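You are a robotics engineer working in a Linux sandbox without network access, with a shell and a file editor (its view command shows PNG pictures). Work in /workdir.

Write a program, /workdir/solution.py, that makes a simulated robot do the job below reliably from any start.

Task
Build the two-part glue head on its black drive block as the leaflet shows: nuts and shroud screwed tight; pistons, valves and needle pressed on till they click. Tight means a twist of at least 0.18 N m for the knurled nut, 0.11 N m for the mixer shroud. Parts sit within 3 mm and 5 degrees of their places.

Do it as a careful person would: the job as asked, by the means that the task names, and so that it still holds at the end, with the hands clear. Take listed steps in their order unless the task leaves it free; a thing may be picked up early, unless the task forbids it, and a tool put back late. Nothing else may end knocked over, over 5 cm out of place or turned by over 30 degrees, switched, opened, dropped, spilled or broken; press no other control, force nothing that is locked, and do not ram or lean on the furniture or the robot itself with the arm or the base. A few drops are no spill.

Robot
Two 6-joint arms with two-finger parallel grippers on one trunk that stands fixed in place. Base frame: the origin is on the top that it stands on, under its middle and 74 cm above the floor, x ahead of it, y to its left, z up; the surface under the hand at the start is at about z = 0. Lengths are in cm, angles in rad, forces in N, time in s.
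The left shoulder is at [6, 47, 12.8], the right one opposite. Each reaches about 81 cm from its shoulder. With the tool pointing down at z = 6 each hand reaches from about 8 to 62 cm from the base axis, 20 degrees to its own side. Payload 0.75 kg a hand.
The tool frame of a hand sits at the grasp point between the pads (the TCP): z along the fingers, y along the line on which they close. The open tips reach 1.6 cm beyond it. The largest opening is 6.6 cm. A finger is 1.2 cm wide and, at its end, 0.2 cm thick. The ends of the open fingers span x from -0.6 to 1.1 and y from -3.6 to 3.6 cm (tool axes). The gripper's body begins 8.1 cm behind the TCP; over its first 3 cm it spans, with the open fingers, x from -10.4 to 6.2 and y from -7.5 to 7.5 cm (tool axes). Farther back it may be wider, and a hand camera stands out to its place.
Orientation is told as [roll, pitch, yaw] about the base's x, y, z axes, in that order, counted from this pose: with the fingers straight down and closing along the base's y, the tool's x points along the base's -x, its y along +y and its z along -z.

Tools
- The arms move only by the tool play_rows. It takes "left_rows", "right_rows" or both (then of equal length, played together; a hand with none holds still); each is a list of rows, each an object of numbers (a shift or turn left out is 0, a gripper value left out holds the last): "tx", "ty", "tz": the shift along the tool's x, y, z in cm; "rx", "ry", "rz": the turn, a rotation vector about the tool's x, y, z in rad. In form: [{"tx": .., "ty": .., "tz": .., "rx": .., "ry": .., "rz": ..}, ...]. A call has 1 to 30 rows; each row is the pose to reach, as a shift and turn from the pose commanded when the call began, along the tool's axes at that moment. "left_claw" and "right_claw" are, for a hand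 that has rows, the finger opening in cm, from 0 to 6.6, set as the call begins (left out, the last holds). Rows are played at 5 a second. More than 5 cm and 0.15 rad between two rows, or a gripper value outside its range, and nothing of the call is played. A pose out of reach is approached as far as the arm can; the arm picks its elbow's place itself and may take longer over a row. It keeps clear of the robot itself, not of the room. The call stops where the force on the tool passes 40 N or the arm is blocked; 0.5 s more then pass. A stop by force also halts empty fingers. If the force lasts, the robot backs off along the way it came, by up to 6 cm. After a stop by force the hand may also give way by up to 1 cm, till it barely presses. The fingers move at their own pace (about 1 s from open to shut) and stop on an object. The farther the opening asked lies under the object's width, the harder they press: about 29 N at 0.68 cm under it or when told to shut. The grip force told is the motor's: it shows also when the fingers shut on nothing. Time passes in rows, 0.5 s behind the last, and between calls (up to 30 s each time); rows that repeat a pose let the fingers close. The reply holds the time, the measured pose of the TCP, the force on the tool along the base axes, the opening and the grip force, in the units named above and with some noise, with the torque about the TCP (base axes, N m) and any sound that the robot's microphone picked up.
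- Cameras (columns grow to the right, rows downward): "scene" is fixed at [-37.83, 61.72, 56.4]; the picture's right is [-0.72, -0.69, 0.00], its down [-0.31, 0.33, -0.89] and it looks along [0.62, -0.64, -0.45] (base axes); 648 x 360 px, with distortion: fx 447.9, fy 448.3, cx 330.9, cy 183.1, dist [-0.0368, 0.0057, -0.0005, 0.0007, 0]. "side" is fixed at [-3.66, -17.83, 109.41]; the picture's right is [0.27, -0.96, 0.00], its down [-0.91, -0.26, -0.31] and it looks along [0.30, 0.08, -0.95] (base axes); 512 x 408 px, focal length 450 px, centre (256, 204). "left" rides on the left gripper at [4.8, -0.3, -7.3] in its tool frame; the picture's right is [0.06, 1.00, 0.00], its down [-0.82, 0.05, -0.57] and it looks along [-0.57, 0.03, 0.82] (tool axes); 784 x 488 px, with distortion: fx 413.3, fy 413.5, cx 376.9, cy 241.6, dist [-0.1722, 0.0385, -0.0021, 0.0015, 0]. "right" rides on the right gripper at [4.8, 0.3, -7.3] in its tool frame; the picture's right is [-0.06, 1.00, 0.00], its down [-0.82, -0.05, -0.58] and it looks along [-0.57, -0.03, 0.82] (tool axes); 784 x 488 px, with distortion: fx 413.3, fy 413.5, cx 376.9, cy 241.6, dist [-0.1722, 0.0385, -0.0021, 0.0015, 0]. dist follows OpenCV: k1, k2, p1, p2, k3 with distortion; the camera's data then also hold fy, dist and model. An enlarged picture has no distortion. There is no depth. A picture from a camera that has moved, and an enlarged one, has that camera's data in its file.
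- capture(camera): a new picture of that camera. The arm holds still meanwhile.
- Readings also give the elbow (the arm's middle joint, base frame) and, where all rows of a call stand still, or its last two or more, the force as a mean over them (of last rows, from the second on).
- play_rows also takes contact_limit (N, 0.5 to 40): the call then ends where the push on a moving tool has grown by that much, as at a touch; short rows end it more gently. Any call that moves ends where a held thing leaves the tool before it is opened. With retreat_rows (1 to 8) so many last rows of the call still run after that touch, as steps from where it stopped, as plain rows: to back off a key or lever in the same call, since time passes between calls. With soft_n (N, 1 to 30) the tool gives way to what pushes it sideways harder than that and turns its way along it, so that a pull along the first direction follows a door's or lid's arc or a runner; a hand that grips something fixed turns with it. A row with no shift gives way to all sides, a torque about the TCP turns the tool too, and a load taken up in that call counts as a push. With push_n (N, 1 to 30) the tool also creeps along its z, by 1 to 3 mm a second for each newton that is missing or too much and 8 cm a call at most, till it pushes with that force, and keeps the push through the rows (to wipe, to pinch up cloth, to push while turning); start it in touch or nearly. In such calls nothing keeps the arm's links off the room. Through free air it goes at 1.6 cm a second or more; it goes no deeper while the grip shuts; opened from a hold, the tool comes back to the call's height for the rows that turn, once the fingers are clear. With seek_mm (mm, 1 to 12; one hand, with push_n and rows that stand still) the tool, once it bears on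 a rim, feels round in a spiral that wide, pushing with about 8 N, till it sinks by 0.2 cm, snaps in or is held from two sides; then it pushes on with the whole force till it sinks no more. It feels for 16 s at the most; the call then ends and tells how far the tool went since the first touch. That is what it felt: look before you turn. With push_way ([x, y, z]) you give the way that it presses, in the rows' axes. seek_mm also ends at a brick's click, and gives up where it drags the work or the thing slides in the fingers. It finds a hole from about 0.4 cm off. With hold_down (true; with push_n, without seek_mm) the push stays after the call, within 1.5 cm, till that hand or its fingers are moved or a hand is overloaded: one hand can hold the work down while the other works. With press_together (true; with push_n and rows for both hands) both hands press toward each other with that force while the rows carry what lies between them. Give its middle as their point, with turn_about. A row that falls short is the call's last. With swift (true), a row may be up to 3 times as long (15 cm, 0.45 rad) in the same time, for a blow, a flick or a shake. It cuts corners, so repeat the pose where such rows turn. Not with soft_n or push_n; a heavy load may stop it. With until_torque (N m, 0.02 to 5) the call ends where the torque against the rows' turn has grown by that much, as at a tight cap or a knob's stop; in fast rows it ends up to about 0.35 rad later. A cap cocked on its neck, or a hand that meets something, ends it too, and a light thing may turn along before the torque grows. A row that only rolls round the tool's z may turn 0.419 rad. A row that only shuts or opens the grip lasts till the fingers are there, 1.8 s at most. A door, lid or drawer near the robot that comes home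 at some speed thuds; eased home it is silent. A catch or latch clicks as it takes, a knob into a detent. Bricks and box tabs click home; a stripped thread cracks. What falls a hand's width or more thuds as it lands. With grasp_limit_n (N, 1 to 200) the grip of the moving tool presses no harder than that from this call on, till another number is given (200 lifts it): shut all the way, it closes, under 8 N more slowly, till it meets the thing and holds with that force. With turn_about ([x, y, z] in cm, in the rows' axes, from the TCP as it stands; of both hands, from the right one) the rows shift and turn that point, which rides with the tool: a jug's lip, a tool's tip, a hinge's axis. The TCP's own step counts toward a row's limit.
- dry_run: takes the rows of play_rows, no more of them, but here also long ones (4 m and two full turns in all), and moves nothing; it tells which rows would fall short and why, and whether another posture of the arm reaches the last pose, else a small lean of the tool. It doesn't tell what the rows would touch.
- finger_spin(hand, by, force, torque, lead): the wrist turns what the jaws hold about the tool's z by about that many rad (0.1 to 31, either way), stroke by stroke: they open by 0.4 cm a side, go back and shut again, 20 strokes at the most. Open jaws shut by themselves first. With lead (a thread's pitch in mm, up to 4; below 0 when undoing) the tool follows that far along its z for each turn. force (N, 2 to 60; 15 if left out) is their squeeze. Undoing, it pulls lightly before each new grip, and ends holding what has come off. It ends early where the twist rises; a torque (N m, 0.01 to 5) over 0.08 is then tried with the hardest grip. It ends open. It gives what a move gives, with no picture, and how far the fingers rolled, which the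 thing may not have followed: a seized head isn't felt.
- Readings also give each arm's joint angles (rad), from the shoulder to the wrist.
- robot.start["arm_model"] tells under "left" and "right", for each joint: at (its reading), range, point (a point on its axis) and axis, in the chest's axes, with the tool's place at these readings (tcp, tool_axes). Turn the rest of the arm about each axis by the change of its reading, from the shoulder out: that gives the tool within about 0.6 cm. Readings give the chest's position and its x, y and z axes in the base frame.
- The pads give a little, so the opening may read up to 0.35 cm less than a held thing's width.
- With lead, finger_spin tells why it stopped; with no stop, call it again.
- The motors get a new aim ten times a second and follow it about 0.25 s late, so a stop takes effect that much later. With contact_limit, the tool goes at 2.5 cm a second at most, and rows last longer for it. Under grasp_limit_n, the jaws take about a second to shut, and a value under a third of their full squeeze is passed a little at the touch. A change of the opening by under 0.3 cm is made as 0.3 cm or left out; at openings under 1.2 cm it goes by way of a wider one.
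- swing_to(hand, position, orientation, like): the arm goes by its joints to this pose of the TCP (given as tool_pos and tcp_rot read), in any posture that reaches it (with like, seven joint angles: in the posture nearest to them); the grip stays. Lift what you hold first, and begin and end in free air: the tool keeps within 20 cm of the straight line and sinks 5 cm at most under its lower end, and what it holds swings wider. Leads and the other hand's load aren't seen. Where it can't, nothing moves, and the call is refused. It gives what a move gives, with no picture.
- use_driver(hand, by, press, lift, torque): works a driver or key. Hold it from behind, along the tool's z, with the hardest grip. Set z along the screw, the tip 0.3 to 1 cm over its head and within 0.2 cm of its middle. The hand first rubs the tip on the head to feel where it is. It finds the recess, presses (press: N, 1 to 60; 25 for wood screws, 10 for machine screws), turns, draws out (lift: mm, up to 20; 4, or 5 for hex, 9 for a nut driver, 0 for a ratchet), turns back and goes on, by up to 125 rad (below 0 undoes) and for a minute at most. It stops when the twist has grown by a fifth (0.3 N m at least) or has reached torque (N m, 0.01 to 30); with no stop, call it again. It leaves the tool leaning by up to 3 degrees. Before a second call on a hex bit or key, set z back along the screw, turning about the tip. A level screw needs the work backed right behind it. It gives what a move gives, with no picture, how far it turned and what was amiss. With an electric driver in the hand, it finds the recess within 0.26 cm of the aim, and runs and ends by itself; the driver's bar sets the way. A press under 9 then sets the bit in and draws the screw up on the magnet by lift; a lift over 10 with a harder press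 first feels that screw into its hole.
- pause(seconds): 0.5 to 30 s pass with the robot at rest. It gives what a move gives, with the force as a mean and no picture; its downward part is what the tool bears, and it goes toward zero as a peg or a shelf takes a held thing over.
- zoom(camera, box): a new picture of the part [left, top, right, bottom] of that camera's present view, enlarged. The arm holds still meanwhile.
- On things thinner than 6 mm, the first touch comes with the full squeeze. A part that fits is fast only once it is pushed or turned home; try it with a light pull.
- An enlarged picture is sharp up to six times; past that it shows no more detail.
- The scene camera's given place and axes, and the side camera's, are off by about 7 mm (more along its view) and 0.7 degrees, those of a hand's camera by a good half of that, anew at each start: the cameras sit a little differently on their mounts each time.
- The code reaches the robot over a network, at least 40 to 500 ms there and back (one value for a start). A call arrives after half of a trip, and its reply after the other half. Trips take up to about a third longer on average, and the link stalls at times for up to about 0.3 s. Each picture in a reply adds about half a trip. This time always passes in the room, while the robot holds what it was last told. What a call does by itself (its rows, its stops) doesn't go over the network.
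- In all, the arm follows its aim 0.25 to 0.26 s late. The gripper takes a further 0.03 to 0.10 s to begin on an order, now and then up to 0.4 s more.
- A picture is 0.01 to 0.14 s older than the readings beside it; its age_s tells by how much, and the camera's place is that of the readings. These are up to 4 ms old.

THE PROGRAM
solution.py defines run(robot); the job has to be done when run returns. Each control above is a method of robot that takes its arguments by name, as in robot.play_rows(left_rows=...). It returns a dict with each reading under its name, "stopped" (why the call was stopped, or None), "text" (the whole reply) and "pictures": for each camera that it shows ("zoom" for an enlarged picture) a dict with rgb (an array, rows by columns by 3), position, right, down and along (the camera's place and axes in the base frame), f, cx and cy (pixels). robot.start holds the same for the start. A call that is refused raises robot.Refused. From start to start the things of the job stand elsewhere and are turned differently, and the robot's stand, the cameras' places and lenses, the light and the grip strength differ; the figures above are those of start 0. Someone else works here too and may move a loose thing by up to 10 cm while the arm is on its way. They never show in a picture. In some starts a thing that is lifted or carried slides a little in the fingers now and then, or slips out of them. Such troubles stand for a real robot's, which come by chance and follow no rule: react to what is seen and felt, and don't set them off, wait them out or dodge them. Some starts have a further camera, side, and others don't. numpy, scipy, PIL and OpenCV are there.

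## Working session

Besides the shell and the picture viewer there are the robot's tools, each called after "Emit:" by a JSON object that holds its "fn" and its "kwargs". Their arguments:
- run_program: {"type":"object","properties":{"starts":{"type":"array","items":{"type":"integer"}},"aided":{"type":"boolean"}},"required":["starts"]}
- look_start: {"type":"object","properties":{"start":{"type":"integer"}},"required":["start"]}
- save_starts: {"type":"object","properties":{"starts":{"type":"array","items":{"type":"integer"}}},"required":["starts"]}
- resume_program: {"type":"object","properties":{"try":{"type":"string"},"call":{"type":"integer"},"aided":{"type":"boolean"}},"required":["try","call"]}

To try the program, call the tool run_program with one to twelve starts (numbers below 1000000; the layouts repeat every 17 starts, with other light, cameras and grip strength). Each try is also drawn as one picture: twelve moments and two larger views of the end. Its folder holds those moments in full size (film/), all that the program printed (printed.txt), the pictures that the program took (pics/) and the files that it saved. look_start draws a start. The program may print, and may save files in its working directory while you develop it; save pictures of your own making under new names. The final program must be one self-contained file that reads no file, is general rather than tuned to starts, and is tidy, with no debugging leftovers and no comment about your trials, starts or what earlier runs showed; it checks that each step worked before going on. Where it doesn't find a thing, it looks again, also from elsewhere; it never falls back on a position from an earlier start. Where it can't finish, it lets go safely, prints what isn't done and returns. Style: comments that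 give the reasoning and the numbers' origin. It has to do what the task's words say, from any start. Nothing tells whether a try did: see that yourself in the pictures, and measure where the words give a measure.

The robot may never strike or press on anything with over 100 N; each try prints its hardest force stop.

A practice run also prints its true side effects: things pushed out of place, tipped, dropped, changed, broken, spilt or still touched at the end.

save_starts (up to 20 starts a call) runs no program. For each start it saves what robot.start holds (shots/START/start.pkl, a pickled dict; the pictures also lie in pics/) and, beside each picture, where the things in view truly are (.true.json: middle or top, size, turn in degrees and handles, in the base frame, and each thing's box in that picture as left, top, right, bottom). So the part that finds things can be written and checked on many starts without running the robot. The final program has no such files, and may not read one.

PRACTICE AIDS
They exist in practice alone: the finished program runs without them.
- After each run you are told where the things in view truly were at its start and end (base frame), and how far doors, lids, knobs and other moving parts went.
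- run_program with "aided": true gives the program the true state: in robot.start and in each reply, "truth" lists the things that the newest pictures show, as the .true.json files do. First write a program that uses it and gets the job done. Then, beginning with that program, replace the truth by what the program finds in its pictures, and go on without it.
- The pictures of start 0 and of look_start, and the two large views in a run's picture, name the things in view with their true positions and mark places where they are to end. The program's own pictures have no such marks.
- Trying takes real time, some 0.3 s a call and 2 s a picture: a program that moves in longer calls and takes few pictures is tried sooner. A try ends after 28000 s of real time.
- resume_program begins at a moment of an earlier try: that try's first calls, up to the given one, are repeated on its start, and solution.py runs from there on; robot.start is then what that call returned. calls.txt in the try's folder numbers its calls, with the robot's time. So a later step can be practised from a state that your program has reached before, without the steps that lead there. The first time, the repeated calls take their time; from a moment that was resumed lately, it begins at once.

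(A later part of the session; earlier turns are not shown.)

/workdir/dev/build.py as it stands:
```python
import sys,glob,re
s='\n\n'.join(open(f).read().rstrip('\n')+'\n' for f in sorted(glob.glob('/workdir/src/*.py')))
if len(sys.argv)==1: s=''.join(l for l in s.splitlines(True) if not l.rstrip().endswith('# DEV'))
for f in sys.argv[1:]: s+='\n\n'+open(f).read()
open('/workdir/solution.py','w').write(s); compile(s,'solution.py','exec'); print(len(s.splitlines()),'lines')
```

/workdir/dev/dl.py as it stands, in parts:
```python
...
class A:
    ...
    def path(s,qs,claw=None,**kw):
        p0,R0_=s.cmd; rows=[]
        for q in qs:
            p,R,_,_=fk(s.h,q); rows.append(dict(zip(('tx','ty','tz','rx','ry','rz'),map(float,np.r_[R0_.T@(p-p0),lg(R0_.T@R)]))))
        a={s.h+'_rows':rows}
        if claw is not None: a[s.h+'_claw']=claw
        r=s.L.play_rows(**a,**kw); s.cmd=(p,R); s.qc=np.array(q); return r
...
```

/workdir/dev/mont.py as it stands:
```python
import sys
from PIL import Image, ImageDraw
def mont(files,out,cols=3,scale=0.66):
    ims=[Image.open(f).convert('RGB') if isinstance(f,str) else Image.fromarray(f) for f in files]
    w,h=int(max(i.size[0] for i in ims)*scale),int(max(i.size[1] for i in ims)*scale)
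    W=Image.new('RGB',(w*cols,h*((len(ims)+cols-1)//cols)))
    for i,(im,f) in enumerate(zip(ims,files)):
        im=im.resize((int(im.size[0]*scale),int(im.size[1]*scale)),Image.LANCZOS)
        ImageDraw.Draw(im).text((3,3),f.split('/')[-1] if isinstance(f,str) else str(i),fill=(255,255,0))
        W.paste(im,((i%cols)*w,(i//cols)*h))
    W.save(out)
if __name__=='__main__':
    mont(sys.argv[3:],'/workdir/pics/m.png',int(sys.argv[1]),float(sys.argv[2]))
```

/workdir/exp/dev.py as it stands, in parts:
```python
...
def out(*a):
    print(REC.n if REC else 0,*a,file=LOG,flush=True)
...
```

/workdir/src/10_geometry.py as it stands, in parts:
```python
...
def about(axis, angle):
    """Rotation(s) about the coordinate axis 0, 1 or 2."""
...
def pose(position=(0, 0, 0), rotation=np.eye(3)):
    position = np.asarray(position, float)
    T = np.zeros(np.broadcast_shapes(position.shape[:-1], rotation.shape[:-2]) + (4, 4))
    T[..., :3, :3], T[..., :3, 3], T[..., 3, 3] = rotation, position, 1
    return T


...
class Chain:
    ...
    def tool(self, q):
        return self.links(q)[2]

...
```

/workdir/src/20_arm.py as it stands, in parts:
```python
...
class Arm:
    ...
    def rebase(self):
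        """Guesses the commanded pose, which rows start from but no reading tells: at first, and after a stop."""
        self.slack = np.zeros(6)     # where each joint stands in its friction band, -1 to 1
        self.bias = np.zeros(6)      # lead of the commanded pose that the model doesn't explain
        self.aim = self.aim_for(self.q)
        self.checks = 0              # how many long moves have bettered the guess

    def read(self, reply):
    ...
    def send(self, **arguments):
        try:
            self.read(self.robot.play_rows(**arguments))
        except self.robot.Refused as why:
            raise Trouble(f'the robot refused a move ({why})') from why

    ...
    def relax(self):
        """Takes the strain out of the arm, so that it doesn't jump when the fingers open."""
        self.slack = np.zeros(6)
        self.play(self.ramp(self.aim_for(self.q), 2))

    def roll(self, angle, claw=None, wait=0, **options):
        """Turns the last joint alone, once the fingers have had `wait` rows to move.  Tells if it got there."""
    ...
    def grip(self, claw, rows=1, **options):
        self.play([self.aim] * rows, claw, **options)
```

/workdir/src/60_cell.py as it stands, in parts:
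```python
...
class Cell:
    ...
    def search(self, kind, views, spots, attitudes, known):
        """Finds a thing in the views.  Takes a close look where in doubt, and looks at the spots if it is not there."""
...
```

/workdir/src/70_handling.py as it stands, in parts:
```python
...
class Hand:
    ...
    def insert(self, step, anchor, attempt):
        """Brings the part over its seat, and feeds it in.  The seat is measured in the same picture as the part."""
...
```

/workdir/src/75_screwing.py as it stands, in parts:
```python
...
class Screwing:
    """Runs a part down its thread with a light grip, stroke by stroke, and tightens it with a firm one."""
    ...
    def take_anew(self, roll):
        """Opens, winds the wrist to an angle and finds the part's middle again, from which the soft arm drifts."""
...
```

Emit:
{"fn": "run_program", "kwargs": {"starts": [80,81,82,83,84,85,86,87,88,89,90,91], "aided": false}}

```text
start 80: the program ran to its end; ended at 997 s after 561 calls; force stops 0; side effects: none; picture: runs/037_start80/film.png
truly, at the start (base frame, cm): resin barrel middle [33.2, 22.5, 2.5], turned -103.0 degrees; hardener barrel middle [0.1, -22.1, 2.5], turned 147.0 degrees; manifold middle [24.5, 27.6, 3.0], turned -98.0 degrees; mixer tube middle [35.5, 5.6, 3.4], turned 52.0 degrees; large piston middle [35.4, 15.2, 0.9], turned 18.0 degrees; small piston middle [10.5, -8.8, 0.9], turned -90.0 degrees; knurled nut middle [14.9, 17.5, 1.1], turned 117.0 degrees; check valve middle [31.7, -6.2, 0.7], turned -122.0 degrees; knurled nut middle [7.6, -13.3, 1.1], turned -65.0 degrees; check valve middle [11.8, -22.9, 0.7], turned -151.0 degrees; mixer shroud middle [22.1, -35.3, 1.4], turned -85.0 degrees; dosing needle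 middle [16.3, -15.3, 0.6], turned -31.0 degrees; leaflet middle [50.0, 14.3, 13.3], turned -89.0 degrees; peg board middle [30.0, -19.5, 0.9], turned -90.0 degrees; parts box middle [56.7, 43.3, 2.3], turned -87.0 degrees; push fitting middle [52.1, -40.3, 1.8], turned -94.0 degrees
truly, at the end (base frame, cm): resin barrel middle [19.5, 4.1, 5.9], turned -98.0 degrees; hardener barrel middle [19.5, -0.1, 5.9], turned 80.0 degrees; manifold middle [19.5, 2.0, 10.9], turned -90.0 degrees; mixer tube middle [19.5, 2.0, 16.4], turned 77.0 degrees; large piston middle [19.5, 4.1, 5.5], turned 4.0 degrees; small piston middle [19.5, -0.1, 5.5], turned -72.0 degrees; knurled nut middle [19.5, 8.4, 11.5], turned 40.0 degrees; check valve middle [19.5, 4.9, 10.7], turned 0.0 degrees; knurled nut middle [19.5, -4.4, 11.5], turned -72.0 degrees; check valve middle [19.5, -0.9, 10.7], turned 68.0 degrees; mixer shroud middle [19.5, 2.0, 15.0], turned -12.0 degrees; dosing needle middle [19.5, 2.0, 20.3], turned 27.0 degrees; push fitting middle [52.1, -40.3, 1.8], turned -94.0 degrees; push fitting middle [52.1, -45.3, 1.8], turned -89.0 degrees; push fitting middle [52.1, -50.4, 1.8], turned -92.0 degrees; spare fitting bin middle [54.0, -45.0, 3.5], turned -88.0 degrees

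start 81: the program ran to its end; ended at 1015 s after 598 calls; force stops 0; side effects: none; picture: runs/037_start81/film.png
truly, at the start (base frame, cm): resin barrel middle [35.0, 8.5, 2.5], turned -143.0 degrees; hardener barrel middle [26.3, -18.5, 2.5], turned -72.0 degrees; manifold middle [29.3, 36.3, 3.0], turned 86.0 degrees; mixer tube middle [14.3, -16.2, 3.4], turned -161.0 degrees; large piston middle [44.7, 20.9, 0.9], turned -40.0 degrees; small piston middle [7.9, -28.5, 0.9], turned 98.0 degrees; knurled nut middle [8.3, 20.6, 1.1], turned 169.0 degrees; check valve middle [22.5, 8.2, 0.7], turned 43.0 degrees; knurled nut middle [34.8, -6.2, 1.1], turned 26.0 degrees; check valve middle [9.2, -14.9, 0.7], turned -68.0 degrees; mixer shroud middle [19.4, -36.3, 1.4], turned -85.0 degrees; dosing needle middle [39.4, -0.7, 0.6], turned 95.0 degrees; peg board middle [35.0, -24.5, 0.9], turned -90.0 degrees; leaflet middle [56.2, -8.7, 13.3], turned -96.0 degrees; parts box middle [61.7, 38.3, 2.3], turned -87.0 degrees
truly, at the end (base frame, cm): resin barrel middle [24.5, -0.9, 5.9], turned -159.0 degrees; hardener barrel middle [24.5, -5.1, 5.9], turned -66.0 degrees; manifold middle [24.5, -3.0, 10.9], turned -90.0 degrees; mixer tube middle [24.5, -3.0, 16.4], turned -92.0 degrees; large piston middle [24.5, -0.9, 5.5], turned -85.0 degrees; small piston middle [24.5, -5.1, 5.5], turned 132.0 degrees; knurled nut middle [24.5, 3.4, 11.5], turned 172.0 degrees; check valve middle [24.5, -0.1, 10.7], turned -46.0 degrees; knurled nut middle [24.5, -9.4, 11.5], turned 24.0 degrees; check valve middle [24.5, -5.9, 10.7], turned 92.0 degrees; mixer shroud middle [24.5, -3.0, 15.0], turned -55.0 degrees; dosing needle middle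 [24.5, -3.0, 20.3], turned -21.0 degrees; peg board middle [35.0, -24.5, 0.9], turned -90.0 degrees; push fitting middle [57.1, -45.3, 1.8], turned -94.0 degrees; push fitting middle [57.1, -50.3, 1.8], turned -89.0 degrees; push fitting middle [57.1, -55.4, 1.8], turned -92.0 degrees

start 82: the program ran to its end; ended at 1156 s after 556 calls; force stops 0; side effects: none; picture: runs/037_start82/film.png
truly, at the start (base frame, cm): resin barrel middle [1.4, 13.4, 2.5], turned 157.0 degrees; hardener barrel middle [0.6, -20.3, 2.5], turned 143.0 degrees; manifold middle [23.8, 0.1, 3.0], turned 133.0 degrees; mixer tube middle [28.9, -14.0, 3.4], turned -21.0 degrees; large piston middle [9.3, 27.9, 0.9], turned -46.0 degrees; small piston middle [5.2, 5.8, 0.9], turned -114.0 degrees; knurled nut middle [19.9, 18.4, 1.1], turned 147.0 degrees; check valve middle [2.8, -30.9, 0.7], turned 124.0 degrees; knurled nut middle [40.5, -37.4, 1.1], turned 87.0 degrees; check valve middle [32.3, -31.3, 0.7], turned -84.0 degrees; mixer shroud middle [20.8, -17.6, 1.4], turned -77.0 degrees; dosing needle middle [6.0, -7.0, 0.6], turned -30.0 degrees; leaflet middle [45.4, 2.6, 13.3], turned -98.0 degrees; peg board middle [25.0, -29.5, 0.9], turned -90.0 degrees; push fitting middle [47.1, -50.3, 1.8], turned -94.0 degrees; parts box middle [51.7, 33.3, 2.3], turned -87.0 degrees
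truly, at the end (base frame, cm): resin barrel middle [14.5, -5.9, 5.9], turned 148.0 degrees; hardener barrel middle [14.5, -10.1, 5.9], turned 66.0 degrees; manifold middle [14.5, -8.0, 10.9], turned -90.0 degrees; mixer tube middle [14.5, -8.0, 16.4], turned -58.0 degrees; large piston middle [14.5, -5.9, 5.5], turned -11.0 degrees; small piston middle [14.5, -10.1, 5.5], turned -124.0 degrees; knurled nut middle [14.5, -1.6, 11.5], turned -177.0 degrees; check valve middle [14.5, -5.1, 10.7], turned 111.0 degrees; knurled nut middle [14.5, -14.4, 11.5], turned -34.0 degrees; check valve middle [14.5, -10.9, 10.7], turned 56.0 degrees; mixer shroud middle [14.5, -8.0, 15.0], turned -15.0 degrees; dosing needle middle [14.5, -8.0, 20.3], turned 60.0 degrees; peg board middle [25.0, -29.5, 0.9], turned -90.0 degrees; push fitting middle [47.1, -50.3, 1.8], turned -94.0 degrees; parts box middle [52.1, 44.8, 2.3], turned -90.0 degrees; push fitting middle [47.1, -55.3, 1.8], turned -89.0 degrees

start 83: the program ran to its end; ended at 919 s after 511 calls; force stops 0; side effects: none; picture: runs/037_start83/film.png
truly, at the start (base frame, cm): resin barrel middle [31.5, 15.0, 2.5], turned -67.0 degrees; hardener barrel middle [35.9, -6.5, 2.5], turned 169.0 degrees; manifold middle [15.2, 6.6, 3.0], turned -97.0 degrees; mixer tube middle [41.6, -17.1, 3.4], turned 142.0 degrees; large piston middle [35.2, 20.4, 0.9], turned -178.0 degrees; small piston middle [37.8, 5.6, 0.9], turned -81.0 degrees; knurled nut middle [11.4, 27.7, 1.1], turned 133.0 degrees; check valve middle [18.2, -6.1, 0.7], turned 45.0 degrees; knurled nut middle [27.4, -17.5, 1.1], turned -42.0 degrees; check valve middle [36.9, -11.7, 0.7], turned -106.0 degrees; mixer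 shroud middle [26.5, -27.1, 1.4], turned 34.0 degrees; dosing needle middle [20.1, -16.3, 0.6], turned 137.0 degrees; leaflet middle [53.4, 7.7, 13.3], turned -85.0 degrees; peg board middle [35.0, -24.5, 0.9], turned -90.0 degrees
truly, at the end (base frame, cm): resin barrel middle [24.5, -0.9, 5.9], turned -86.0 degrees; hardener barrel middle [24.5, -5.1, 5.9], turned 171.0 degrees; manifold middle [24.5, -3.0, 10.9], turned -90.0 degrees; mixer tube middle [24.5, -3.0, 16.4], turned 166.0 degrees; large piston middle [24.5, -0.9, 5.5], turned 157.0 degrees; small piston middle [24.5, -5.1, 5.5], turned -105.0 degrees; knurled nut middle [24.5, 3.4, 11.5], turned 111.0 degrees; check valve middle [24.5, -0.1, 10.7], turned 112.0 degrees; knurled nut middle [24.5, -9.4, 11.5], turned -63.0 degrees; check valve middle [24.5, -5.9, 10.7], turned 119.0 degrees; mixer shroud middle [24.5, -3.0, 15.0], turned -86.0 degrees; dosing needle middle [24.5, -3.0, 20.3], turned -20.0 degrees; peg board middle [35.0, -24.5, 0.9], turned -90.0 degrees; push fitting middle [57.1, -45.3, 1.8], turned -94.0 degrees; push fitting middle [57.1, -50.3, 1.8], turned -89.0 degrees; spare fitting bin middle [59.0, -50.0, 3.5], turned -88.0 degrees

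start 84: the program ran to its end; ended at 1091 s after 635 calls; force stops 0; side effects: none; picture: runs/037_start84/film.png
truly, at the start (base frame, cm): resin barrel middle [39.1, -10.0, 2.5], turned 65.0 degrees; hardener barrel middle [16.3, -31.6, 2.5], turned 179.0 degrees; manifold middle [3.6, 24.2, 3.0], turned -79.0 degrees; mixer tube middle [15.0, -21.3, 3.4], turned -110.0 degrees; large piston middle [6.5, -8.2, 0.9], turned -104.0 degrees; small piston middle [21.5, -38.0, 0.9], turned -94.0 degrees; knurled nut middle [30.9, 27.7, 1.1], turned 118.0 degrees; check valve middle [34.2, -2.5, 0.7], turned 32.0 degrees; knurled nut middle [28.1, -38.7, 1.1], turned -95.0 degrees; check valve middle [32.8, -11.5, 0.7], turned -156.0 degrees; mixer shroud middle [46.6, -26.5, 1.4], turned 8.0 degrees; dosing needle middle [36.7, -18.2, 0.8], turned -78.0 degrees; peg board middle [32.8, -22.9, 0.9], turned -90.0 degrees; leaflet middle [54.9, -1.1, 13.3], turned -85.0 degrees
truly, at the end (base frame, cm): resin barrel middle [24.5, -0.9, 5.9], turned 87.0 degrees; hardener barrel middle [24.5, -5.1, 5.9], turned 147.0 degrees; manifold middle [24.5, -3.0, 10.9], turned -90.0 degrees; mixer tube middle [24.5, -3.0, 16.4], turned -119.0 degrees; large piston middle [24.5, -0.9, 5.5], turned -90.0 degrees; small piston middle [24.5, -5.1, 5.5], turned -94.0 degrees; knurled nut middle [24.5, 3.4, 11.5], turned 62.0 degrees; check valve middle [24.5, -0.1, 10.7], turned 77.0 degrees; knurled nut middle [24.5, -9.4, 11.5], turned -70.0 degrees; check valve middle [24.5, -5.9, 10.7], turned 10.0 degrees; mixer shroud middle [24.5, -3.0, 15.0], turned -160.0 degrees; dosing needle middle [24.5, -3.0, 20.3], turned -65.0 degrees; peg board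 middle [32.8, -23.0, 0.9], turned -90.0 degrees; push fitting middle [57.1, -45.3, 1.8], turned -94.0 degrees; push fitting middle [57.1, -50.3, 1.8], turned -89.0 degrees; push fitting middle [57.1, -55.4, 1.8], turned -92.0 degrees

start 85: the program ran to its end; ended at 1113 s after 544 calls; force stops 0; side effects: none; picture: runs/037_start85/film.png
truly, at the start (base frame, cm): resin barrel middle [3.7, 22.8, 2.5], turned 87.0 degrees; hardener barrel middle [39.4, -3.7, 2.5], turned 37.0 degrees; manifold middle [31.8, 17.0, 3.0], turned -30.0 degrees; mixer tube middle [20.6, -0.2, 4.2], turned 5.0 degrees; large piston middle [32.2, -3.3, 0.9], turned -14.0 degrees; small piston middle [40.1, -13.2, 0.9], turned 108.0 degrees; knurled nut middle [32.6, 25.5, 1.1], turned 178.0 degrees; check valve middle [12.2, -10.3, 0.7], turned -27.0 degrees; knurled nut middle [36.8, -38.8, 1.1], turned 77.0 degrees; check valve middle [41.3, 3.7, 0.7], turned -66.0 degrees; mixer shroud middle [12.1, -18.7, 1.4], turned -157.0 degrees; dosing needle middle [32.4, -23.1, 1.4], turned 67.0 degrees; parts box middle [61.7, 38.4, 2.3], turned -87.0 degrees; parts box middle [62.1, 49.8, 2.3], turned -90.0 degrees; peg board middle [30.2, -23.2, 0.9], turned -69.0 degrees; push fitting middle [57.1, -45.3, 1.8], turned -94.0 degrees
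truly, at the end (base frame, cm): resin barrel middle [24.5, -0.9, 5.9], turned 144.0 degrees; hardener barrel middle [24.5, -5.1, 5.9], turned 56.0 degrees; manifold middle [24.5, -3.0, 10.9], turned -90.0 degrees; mixer tube middle [24.5, -3.1, 16.4], turned 80.0 degrees; large piston middle [24.5, -0.9, 5.5], turned -5.0 degrees; small piston middle [24.5, -5.1, 5.5], turned 131.0 degrees; knurled nut middle [24.5, 3.4, 11.5], turned 136.0 degrees; check valve middle [24.5, -5.9, 10.7], turned 115.0 degrees; knurled nut middle [24.5, -9.4, 11.5], turned 114.0 degrees; check valve middle [24.5, -0.2, 10.7], turned 71.0 degrees; mixer shroud middle [24.5, -3.0, 15.0], turned -51.0 degrees; dosing needle middle [24.5, -3.1, 20.3], turned -3.0 degrees; peg board middle [30.2, -23.2, 0.9], turned -69.0 degrees; push fitting middle [57.1, -45.3, 1.8], turned -94.0 degrees; push fitting middle [57.1, -50.3, 1.8], turned -89.0 degrees; push fitting middle [57.1, -55.4, 1.8], turned -92.0 degrees

start 86: the program ran to its end; ended at 1207 s after 543 calls; force stops 0; side effects: none; picture: runs/037_start86/film.png
truly, at the start (base frame, cm): resin barrel middle [24.3, 27.1, 2.5], turned 97.0 degrees; hardener barrel middle [27.6, -9.9, 2.5], turned -47.0 degrees; manifold middle [36.1, 24.6, 3.0], turned -119.0 degrees; mixer tube middle [16.4, 0.7, 3.4], turned 49.0 degrees; large piston middle [37.3, 3.2, 0.9], turned 49.0 degrees; small piston middle [21.5, -24.3, 0.9], turned -148.0 degrees; knurled nut middle [13.5, 18.4, 1.1], turned 78.0 degrees; check valve middle [37.5, -28.0, 0.7], turned -54.0 degrees; knurled nut middle [13.3, -29.0, 1.1], turned -14.0 degrees; check valve middle [9.0, 2.0, 0.7], turned 77.0 degrees; mixer shroud middle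 [21.8, -13.3, 1.4], turned 55.0 degrees; dosing needle middle [39.3, 9.0, 0.6], turned -179.0 degrees; push fitting middle [57.1, -45.4, 1.8], turned -92.0 degrees; parts box middle [61.7, 48.4, 2.3], turned -87.0 degrees; push fitting middle [57.1, -40.3, 1.8], turned -89.0 degrees; push fitting middle [57.1, -35.3, 1.8], turned -94.0 degrees
truly, at the end (base frame, cm): resin barrel middle [24.5, 9.1, 5.9], turned 83.0 degrees; hardener barrel middle [24.5, 4.9, 5.9], turned 169.0 degrees; manifold middle [24.5, 7.0, 10.9], turned -90.0 degrees; mixer tube middle [24.5, 7.1, 16.4], turned 129.0 degrees; large piston middle [24.5, 9.1, 5.5], turned 49.0 degrees; small piston middle [24.5, 4.9, 5.5], turned -139.0 degrees; knurled nut middle [24.5, 13.4, 11.5], turned -7.0 degrees; check valve middle [24.5, 4.1, 10.7], turned 26.0 degrees; knurled nut middle [24.5, 0.6, 11.5], turned -28.0 degrees; check valve middle [24.5, 9.9, 10.7], turned -71.0 degrees; mixer shroud middle [24.5, 7.0, 15.0], turned 4.0 degrees; dosing needle middle [24.5, 7.0, 20.3], turned 10.0 degrees; push fitting middle [57.1, -40.3, 1.8], turned -89.0 degrees; push fitting middle [57.1, -45.4, 1.8], turned -92.0 degrees; push fitting middle [57.1, -35.3, 1.8], turned -94.0 degrees; peg board middle [35.0, -14.5, 0.9], turned -90.0 degrees

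start 87: the program ran to its end; ended at 972 s after 569 calls; force stops 0; side effects: none; picture: runs/037_start87/film.png
truly, at the start (base frame, cm): resin barrel middle [22.4, 39.5, 2.5], turned -178.0 degrees; hardener barrel middle [23.4, -16.4, 2.5], turned 121.0 degrees; manifold middle [29.1, 19.8, 3.0], turned -92.0 degrees; mixer tube middle [13.0, -18.7, 3.4], turned -12.0 degrees; large piston middle [12.3, 36.8, 0.9], turned -11.0 degrees; small piston middle [14.4, 23.5, 0.9], turned -82.0 degrees; knurled nut middle [0.4, 26.7, 1.1], turned 15.0 degrees; check valve middle [23.3, -24.5, 0.7], turned 109.0 degrees; knurled nut middle [6.0, -31.6, 1.1], turned 118.0 degrees; check valve middle [13.6, 8.4, 0.7], turned -157.0 degrees; mixer shroud middle [26.7, 0.4, 1.4], turned 71.0 degrees; dosing needle middle [33.0, -2.0, 0.6], turned -102.0 degrees; parts box middle [56.7, 43.4, 2.3], turned -87.0 degrees; parts box middle [57.1, 54.8, 2.3], turned -90.0 degrees; push fitting middle [52.1, -45.3, 1.8], turned -89.0 degrees; push fitting middle [52.1, -50.4, 1.8], turned -92.0 degrees
truly, at the end (base frame, cm): resin barrel middle [19.5, 4.1, 5.9], turned 95.0 degrees; hardener barrel middle [19.5, -0.1, 5.9], turned -9.0 degrees; manifold middle [19.5, 2.0, 10.9], turned -90.0 degrees; mixer tube middle [19.5, 2.0, 16.4], turned -74.0 degrees; large piston middle [19.5, 4.1, 5.5], turned 33.0 degrees; small piston middle [19.5, -0.1, 5.5], turned -73.0 degrees; knurled nut middle [19.5, 8.4, 11.5], turned -45.0 degrees; check valve middle [19.5, -0.9, 10.7], turned -102.0 degrees; knurled nut middle [19.5, -4.4, 11.5], turned 109.0 degrees; check valve middle [19.5, 4.9, 10.7], turned -50.0 degrees; mixer shroud middle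 [19.5, 2.0, 15.0], turned 75.0 degrees; dosing needle middle [19.5, 1.9, 20.3], turned 15.0 degrees; push fitting middle [52.1, -45.3, 1.8], turned -89.0 degrees; push fitting middle [52.1, -40.3, 1.8], turned -94.0 degrees; push fitting middle [52.1, -50.4, 1.8], turned -92.0 degrees; spare fitting bin middle [54.0, -45.0, 3.5], turned -88.0 degrees

start 88: the program ran to its end; ended at 1039 s after 544 calls; force stops 0; side effects: none; picture: runs/037_start88/film.png
truly, at the start (base frame, cm): resin barrel middle [34.5, 8.3, 2.5], turned -90.0 degrees; hardener barrel middle [9.1, -6.3, 2.5], turned -2.0 degrees; manifold middle [26.3, 30.4, 3.0], turned -21.0 degrees; mixer tube middle [20.8, -3.0, 4.2], turned 64.0 degrees; large piston middle [37.2, -5.6, 0.9], turned -147.0 degrees; small piston middle [22.2, -23.8, 0.9], turned 168.0 degrees; knurled nut middle [11.1, 13.7, 1.1], turned -24.0 degrees; check valve middle [42.3, -22.6, 0.7], turned 30.0 degrees; knurled nut middle [32.2, -42.9, 1.1], turned 84.0 degrees; check valve middle [30.8, -12.9, 0.7], turned 94.0 degrees; mixer shroud middle [33.6, -36.8, 1.4], turned 176.0 degrees; dosing needle middle [41.7, -4.1, 0.6], turned 78.0 degrees; leaflet middle [56.1, 6.8, 13.3], turned -85.0 degrees; peg board middle [35.0, -24.5, 0.9], turned -90.0 degrees; parts box middle [61.7, 38.3, 2.3], turned -87.0 degrees
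truly, at the end (base frame, cm): resin barrel middle [24.5, -0.9, 5.9], turned -105.0 degrees; hardener barrel middle [24.5, -5.1, 5.9], turned 131.0 degrees; manifold middle [24.5, -3.0, 10.9], turned -90.0 degrees; mixer tube middle [24.5, -3.0, 16.4], turned 135.0 degrees; small piston middle [24.5, -5.1, 5.5], turned -179.0 degrees; knurled nut middle [24.5, 3.4, 11.5], turned -38.0 degrees; check valve middle [24.5, -5.9, 10.7], turned 33.0 degrees; knurled nut middle [24.5, -9.4, 11.5], turned 124.0 degrees; check valve middle [24.5, -0.1, 10.7], turned 81.0 degrees; mixer shroud middle [24.5, -3.0, 15.0], turned -29.0 degrees; dosing needle middle [24.5, -3.0, 20.3], turned -21.0 degrees; peg board middle [35.0, -24.5, 0.9], turned -90.0 degrees; push fitting middle [57.1, -45.3, 1.8], turned -94.0 degrees; push fitting middle [57.1, -50.3, 1.8], turned -89.0 degrees; push fitting middle [57.1, -55.4, 1.8], turned -92.0 degrees; spare fitting bin middle [59.0, -50.0, 3.5], turned -88.0 degrees

start 89: the program ran to its end; ended at 1032 s after 568 calls; force stops 0; side effects: none; picture: runs/037_start89/film.png
truly, at the start (base frame, cm): resin barrel middle [14.7, 23.2, 2.5], turned -98.0 degrees; hardener barrel middle [35.7, -9.9, 2.5], turned -3.0 degrees; manifold middle [36.4, 20.8, 3.0], turned 93.0 degrees; mixer tube middle [13.2, -3.6, 3.4], turned -24.0 degrees; large piston middle [15.8, -10.7, 0.9], turned -21.0 degrees; small piston middle [36.9, 4.9, 0.9], turned -120.0 degrees; knurled nut middle [23.9, 21.2, 1.1], turned 89.0 degrees; check valve middle [32.2, -4.3, 0.7], turned 101.0 degrees; knurled nut middle [5.3, -13.4, 1.1], turned 160.0 degrees; check valve middle [44.8, -30.6, 0.7], turned 162.0 degrees;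 mixer shroud middle [27.5, -37.4, 1.4], turned 2.0 degrees; dosing needle middle [39.5, -31.5, 0.6], turned -131.0 degrees; peg board middle [35.0, -24.5, 0.9], turned -90.0 degrees; leaflet middle [53.7, -2.7, 13.3], turned -85.0 degrees; parts box middle [61.7, 38.3, 2.3], turned -87.0 degrees
truly, at the end (base frame, cm): resin barrel middle [24.5, -0.9, 5.9], turned -97.0 degrees; hardener barrel middle [24.5, -5.1, 5.9], turned 0.0 degrees; manifold middle [24.5, -3.0, 10.9], turned -90.0 degrees; mixer tube middle [24.5, -3.1, 16.4], turned -102.0 degrees; large piston middle [24.5, -0.9, 5.5], turned 98.0 degrees; small piston middle [24.5, -5.1, 5.5], turned -145.0 degrees; knurled nut middle [24.5, 3.4, 11.5], turned 53.0 degrees; check valve middle [24.5, -0.1, 10.7], turned 82.0 degrees; knurled nut middle [24.5, -9.4, 11.5], turned -178.0 degrees; check valve middle [24.5, -5.9, 10.7], turned 34.0 degrees; mixer shroud middle [24.5, -3.0, 15.0], turned 6.0 degrees; dosing needle middle [24.5, -3.0, 20.3], turned -29.0 degrees; peg board middle [35.0, -24.5, 0.9], turned -90.0 degrees; push fitting middle [57.1, -45.3, 1.8], turned -94.0 degrees; push fitting middle [57.1, -50.3, 1.8], turned -89.0 degrees; push fitting middle [57.1, -55.4, 1.8], turned -92.0 degrees

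start 90: the program ran to its end; ended at 990 s after 553 calls; force stops 0; side effects: none; picture: runs/037_start90/film.png
truly, at the start (base frame, cm): resin barrel middle [5.9, 21.3, 2.5], turned 38.0 degrees; hardener barrel middle [12.2, -18.4, 2.5], turned 14.0 degrees; manifold middle [26.8, 34.4, 3.0], turned -75.0 degrees; mixer tube middle [34.5, 27.4, 3.4], turned 147.0 degrees; large piston middle [15.5, 8.2, 0.9], turned -49.0 degrees; small piston middle [33.5, -7.2, 0.9], turned -23.0 degrees; knurled nut middle [32.7, 21.8, 1.1], turned 138.0 degrees; check valve middle [13.5, 1.0, 0.7], turned -47.0 degrees; knurled nut middle [33.2, -19.4, 1.1], turned -28.0 degrees; check valve middle [18.2, -5.7, 0.7], turned 118.0 degrees; mixer shroud middle [30.9, -28.2, 1.4], turned 23.0 degrees; dosing needle middle [35.1, 10.5, 0.6], turned 42.0 degrees; push fitting middle [57.1, -45.4, 1.8], turned -92.0 degrees; push fitting middle [57.1, -40.3, 1.8], turned -89.0 degrees; push fitting middle [57.1, -35.3, 1.8], turned -94.0 degrees; spare fitting bin middle [59.0, -40.0, 3.5], turned -88.0 degrees
truly, at the end (base frame, cm): resin barrel middle [24.5, 9.1, 5.9], turned -8.0 degrees; hardener barrel middle [24.5, 4.8, 5.9], turned -72.0 degrees; manifold middle [24.5, 7.0, 10.9], turned -90.0 degrees; mixer tube middle [24.5, 7.0, 16.4], turned 125.0 degrees; large piston middle [24.5, 9.1, 5.5], turned -104.0 degrees; small piston middle [24.5, 4.9, 5.5], turned -13.0 degrees; knurled nut middle [24.5, 13.4, 11.5], turned 92.0 degrees; check valve middle [24.5, 9.9, 10.7], turned -48.0 degrees; knurled nut middle [24.5, 0.6, 11.5], turned -26.0 degrees; check valve middle [24.5, 4.1, 10.7], turned 87.0 degrees; mixer shroud middle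 [24.5, 7.0, 15.0], turned -24.0 degrees; dosing needle middle [24.5, 7.0, 20.3], turned 33.0 degrees; push fitting middle [57.1, -40.3, 1.8], turned -89.0 degrees; push fitting middle [57.1, -45.4, 1.8], turned -92.0 degrees; peg board middle [26.2, -17.1, 0.9], turned -92.0 degrees; push fitting middle [57.1, -35.3, 1.8], turned -94.0 degrees

start 91: the program ran to its end; ended at 1000 s after 576 calls; force stops 0; side effects: none; picture: runs/037_start91/film.png
truly, at the start (base frame, cm): resin barrel middle [15.7, 25.0, 2.5], turned -27.0 degrees; hardener barrel middle [37.7, -26.2, 2.5], turned 15.0 degrees; manifold middle [32.0, 20.5, 3.0], turned -111.0 degrees; mixer tube middle [32.2, 1.2, 3.4], turned -9.0 degrees; large piston middle [11.5, 17.3, 0.9], turned -115.0 degrees; small piston middle [8.8, -2.2, 0.9], turned 152.0 degrees; knurled nut middle [15.0, 7.9, 1.1], turned 82.0 degrees; check valve middle [27.9, -12.3, 0.7], turned -141.0 degrees; knurled nut middle [26.7, -44.5, 1.1], turned 102.0 degrees; check valve middle [35.9, -7.6, 0.7], turned -40.0 degrees; mixer shroud middle [33.8, -17.3, 1.4], turned 93.0 degrees; dosing needle middle [27.4, 3.8, 0.6], turned -154.0 degrees; leaflet middle [53.0, -5.0, 13.3], turned -90.0 degrees; peg board middle [30.0, -29.5, 0.9], turned -90.0 degrees; parts box middle [56.7, 33.3, 2.3], turned -87.0 degrees; parts box middle [57.1, 44.8, 2.3], turned -90.0 degrees
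truly, at the end (base frame, cm): resin barrel middle [19.5, -5.8, 5.9], turned 119.0 degrees; hardener barrel middle [19.5, -10.1, 5.9], turned 54.0 degrees; manifold middle [19.5, -8.0, 10.9], turned -90.0 degrees; mixer tube middle [19.5, -7.9, 16.4], turned -10.0 degrees; large piston middle [19.5, -5.9, 5.5], turned 3.0 degrees; small piston middle [19.5, -10.1, 5.5], turned -178.0 degrees; knurled nut middle [19.5, -1.6, 11.5], turned 35.0 degrees; check valve middle [19.5, -10.9, 10.7], turned 32.0 degrees; knurled nut middle [19.5, -14.4, 11.5], turned 145.0 degrees; check valve middle [19.5, -5.1, 10.7], turned 9.0 degrees; mixer shroud middle [19.5, -8.0, 15.0], turned -48.0 degrees; dosing needle middle [19.5, -8.0, 20.3], turned 22.0 degrees; peg board middle [30.0, -29.5, 0.9], turned -90.0 degrees; push fitting middle [52.1, -50.3, 1.8], turned -94.0 degrees; push fitting middle [52.1, -55.3, 1.8], turned -89.0 degrees; push fitting middle [55.8, -49.8, 1.8], turned -85.0 degrees
```

```bash
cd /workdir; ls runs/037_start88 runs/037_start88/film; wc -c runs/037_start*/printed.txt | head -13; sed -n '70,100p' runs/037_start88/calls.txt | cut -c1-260
```

```text
runs/037_start88:
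calls.txt
film
film.png
pics
printed.txt
solution.py

runs/037_start88/film:
00_0s.png
01_36s.png
02_65s.png
03_129s.png
04_190s.png
05_267s.png
06_334s.png
07_458s.png
08_570s.png
09_792s.png
10_928s.png
11_1039s.png
0 runs/037_start80/printed.txt
0 runs/037_start81/printed.txt
0 runs/037_start82/printed.txt
0 runs/037_start83/printed.txt
0 runs/037_start84/printed.txt
0 runs/037_start85/printed.txt
0 runs/037_start86/printed.txt
0 runs/037_start87/printed.txt
0 runs/037_start88/printed.txt
0 runs/037_start89/printed.txt
0 runs/037_start90/printed.txt
0 runs/037_start91/printed.txt
0 total
70 165.1 s play_rows
71 166.2 s play_rows
72 167.4 s play_rows
73 168.6 s play_rows
74 169.8 s play_rows
75 170.8 s play_rows
76 172.0 s play_rows
77 173.2 s play_rows
78 175.4 s play_rows
79 176.8 s play_rows
80 180.7 s play_rows
81 181.0 s capture
82 182.4 s play_rows
83 183.6 s play_rows
84 184.8 s play_rows
85 185.9 s play_rows
86 187.2 s play_rows
87 188.3 s play_rows
88 190.3 s play_rows
89 191.7 s play_rows
90 196.0 s play_rows
91 196.3 s capture
92 197.7 s play_rows
93 198.9 s play_rows
94 200.1 s play_rows
95 202.2 s play_rows
96 203.4 s play_rows
97 205.8 s play_rows
98 206.1 s capture
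99 207.3 s play_rows
100 208.5 s play_rows
```

View /workdir/runs/037_start88/film.png

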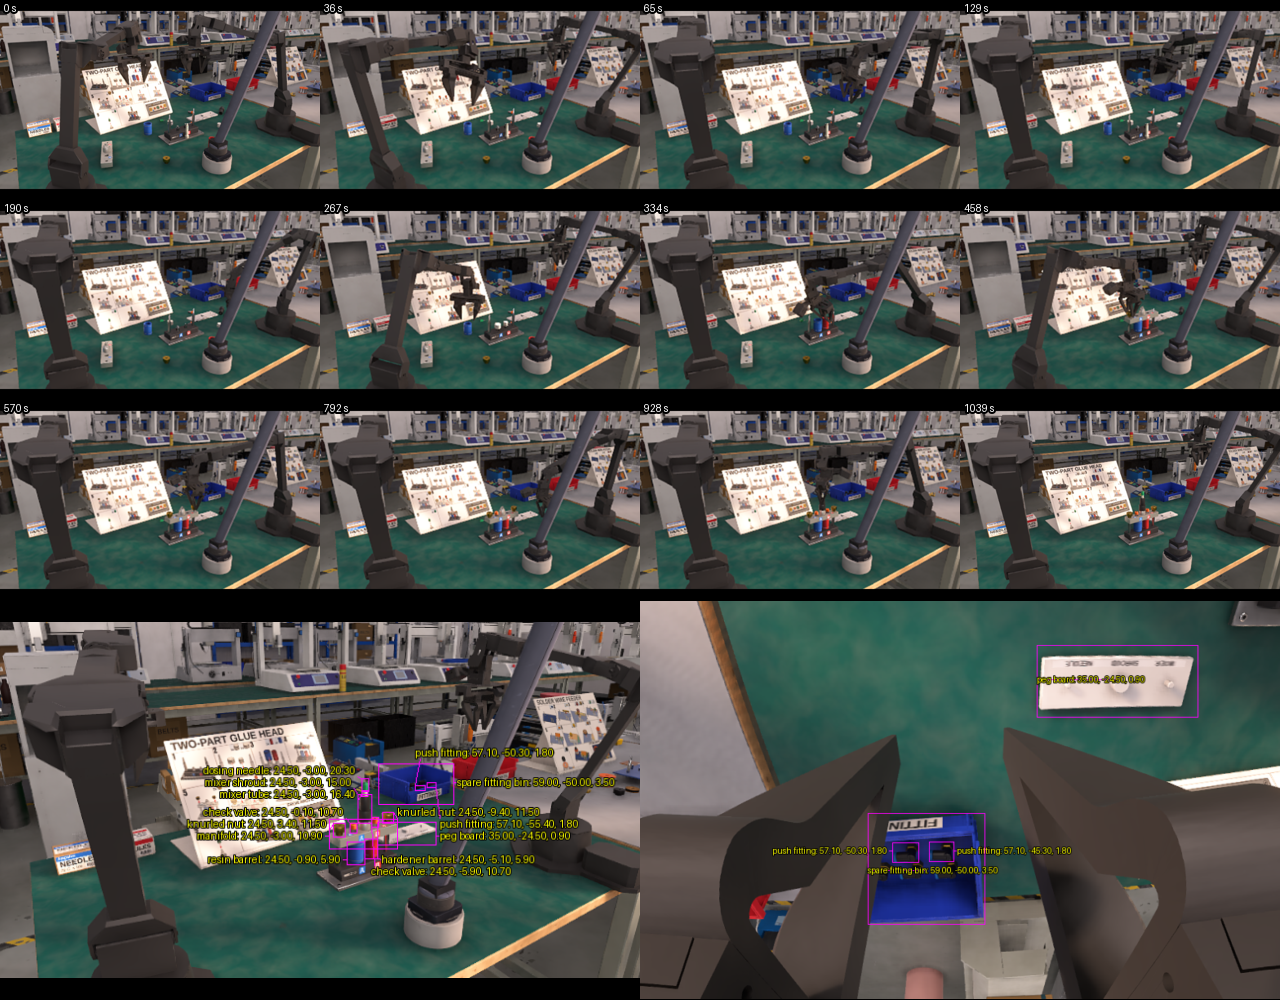

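```bash
cd /workdir/dev; cat > tw.py <<'EOF'
import glob,re,numpy as np
np.set_printoptions(precision=3,suppress=True,linewidth=200)
R={'nut':[],'shroud':[]}
for d in sorted(glob.glob('/workdir/runs/03[1-6]_start*')):
    try: L=open(d+'/log.txt').read().split('\n')
    except Exception: continue
    tw=[];tu=0
    for l in L:
        m=re.search(r'twist (\S+) tw (\S+)',l)
        if m: tw.append(float(m[2])); tu=float(m[1])
        if 'stroke' in l: tw=[]
        if 'DONE knurled' in l: R['nut'].append((d[-11:],tu,tw)); tw=[]
        if 'DONE mixer shroud' in l: R['shroud'].append((d[-11:],tu,tw)); tw=[]
for k,v in R.items():
    print(k,len(v),'n steps',np.bincount([len(t) for _,_,t in v]),'last two',np.percentile([np.mean(t[-2:]) for _,_,t in v],[0,10,50,90,100]),'max',max(max(t) for _,_,t in v),'turned',np.percentile([u for _,u,_ in v],[0,10,50,90,100]))
    d=np.concatenate([np.diff(t)[np.array(t[:-1])<(.29 if k=='nut' else .19)] for _,_,t in v]); print('  step mean %.3f sd %.3f'%(d.mean(),d.std()))
for x in R['shroud'][-36:]: print(*x)
EOF
python3 tw.py; ls ../runs/037_start88/pics | sed -n '1,200p' | grep png | tr '\n' ' ' | cut -c1-1200; grep -n capture ../runs/037_start88/calls.txt | awk '$2>225 && $2<300' | cut -d: -f2 | tr '\n' ';'
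```

```text
nut 111 n steps [ 0  0  8  6 21 20 14 15  6  6  8  2  2  2  0  1] last two [0.29  0.295 0.305 0.33  0.355] max 0.43 turned [37.77 37.99 38.37 39.3  39.89]
  step mean 0.038 sd 0.050
shroud 54 n steps [ 0  0 34  8  6  3  2  1] last two [0.19  0.195 0.213 0.234 0.35 ] max 0.37 turned [17.32  18.771 19.14  19.869 20.47 ]
  step mean 0.041 sd 0.051
032_start44 19.51 [0.19, 0.21]
032_start45 19.67 [0.21, 0.21]
033_start46 19.11 [0.13, 0.21, 0.22]
033_start47 19.03 [0.12, 0.13, 0.21, 0.15, 0.2, 0.2]
033_start48 19.23 [0.25, 0.22]
033_start49 19.12 [0.25, 0.28]
033_start50 19.15 [0.16, 0.18, 0.22]
033_start51 19.27 [0.23, 0.21]
033_start52 19.38 [0.13, 0.17, 0.18, 0.22]
033_start54 19.26 [0.05, 0.13, 0.08, 0.18, 0.17, 0.21]
033_start55 20.46 [0.12, 0.09, 0.18, 0.19, 0.26]
033_start56 19.82 [0.2, 0.21]
033_start57 18.71 [0.21, 0.23]
035_start53 20.34 [0.17, 0.22]
035_start58 19.13 [0.17, 0.22]
035_start59 20.47 [0.13, 0.21, 0.19]
035_start61 19.0 [0.21, 0.24]
035_start62 19.19 [0.27, 0.24]
035_start63 18.83 [0.12, 0.13, 0.16, 0.23]
035_start64 18.91 [0.2, 0.16, 0.15, 0.09, 0.09, 0.2, 0.19]
035_start65 18.73 [0.2, 0.19]
035_start66 19.0 [0.19, 0.2]
035_start67 19.89 [0.22, 0.23]
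035_start70 20.06 [0.12, 0.11, 0.21, 0.18]
036_start60 18.75 [0.23, 0.22]
036_start68 19.29 [0.07, 0.17, 0.22]
036_start69 19.37 [0.18, 0.11, 0.16, 0.18, 0.25]
036_start71 18.83 [0.0, 0.16, 0.25]
036_start72 18.9 [0.18, 0.07, 0.2, 0.22]
036_start73 18.82 [0.19, 0.19]
036_start74 18.94 [0.27, 0.26]
036_start75 19.07 [0.23, 0.22]
036_start76 19.65 [0.23, 0.22]
036_start77 19.73 [0.18, 0.21]
036_start78 19.15 [0.33, 0.37]
036_start79 19.33 [0.23, 0.2]
000_left.png 000_right.png 000_scene.png 000_side.png 003_left.png 006_left.png 009_left.png 011_left.png 014_left.png 016_left.png 019_left.png 021_left.png 023_left.png 026_left.png 029_left.png 031_left.png 034_left.png 038_right.png 040_right.png 043_right.png 045_right.png 048_right.png 050_right.png 052_right.png 055_right.png 057_right.png 060_right.png 062_right.png 064_right.png 067_right.png 071_left.png 075_right.png 078_right.png 080_right.png 083_right.png 100_right.png 111_right.png 119_right.png 138_right.png 146_right.png 164_left.png 172_left.png 184_left.png 188_right.png 196_right.png 212_right.png 215_left.png 225_left.png 240_left.png 242_left.png 248_left.png 263_left.png 321_right.png 329_right.png 346_right.png 383_right.png 394_right.png 404_right.png 411_right.png 428_right.png 430_right.png 447_right.png 456_right.png 464_right.png 482_right.png 489_right.png 503_right.png 505_right.png 507_right.png 517_right.png 533_right.png 572_right.png 581_right.png 
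115 230.8 s capture;122 241.6 s capture;138 267.1 s capture;146 279.2 s capture;157 293.8 s capture;
```

```bash
cd /workdir; cat > exp/twist.py <<'EOF'
# experiment: the twist reading against the robot's own torque stop
def _tighten(self):
    arm=self.arm
    for level in (.14,.2,.26,.32,.4,.5):
        arm.relax(); self.take_anew(-1.5); arm.grip(0,5,grasp_limit_n=200)
        q=arm.q[5]; force=arm.reply[arm.side+'_grip_force']
        arm.send(**{arm.side+'_rows':[{'rz':.025*k} for k in range(1,25)]},until_torque=level)
        stopped=arm.reply.get('stopped'); arm.aim=arm.aim@pose(rotation=about(2,.6))
        at=-arm.torque@arm.tool()[:3,2]; went=abs(arm.q[5]-q)
        if stopped: arm.rebase()
        tw=[]
        if stopped:
            for step in (.035,.006,.006,.006,.006,.006):
                arm.roll(step); tw.append((-arm.torque@arm.tool()[:3,2],abs(arm.q[5]-q)))
        out('LEVEL',self.part.kind.name,level,'grip',force,'stopped',bool(stopped),'went %.3f at %.2f'%(went,at),'then',np.array(tw)[:,0] if tw else '', 'angle %.3f'%tw[-1][1] if tw else '',arm.opening,arm.reply.get('heard'))
        if not stopped: break
    return True
Screwing.tighten=_tighten
EOF
python3 dev/build.py exp/dev.py exp/twist.py; python3 - <<'EOF'
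import sys; sys.path.insert(0,'/workdir/dev')
from mont import mont
from PIL import Image; import numpy as np
mont([np.array(Image.open(f'/workdir/runs/037_start88/pics/{n}.png').convert('RGB')) for n in ('146_right','172_left')],'/tmp/a.png',2,1)
EOF
```

```text
2162 lines
```

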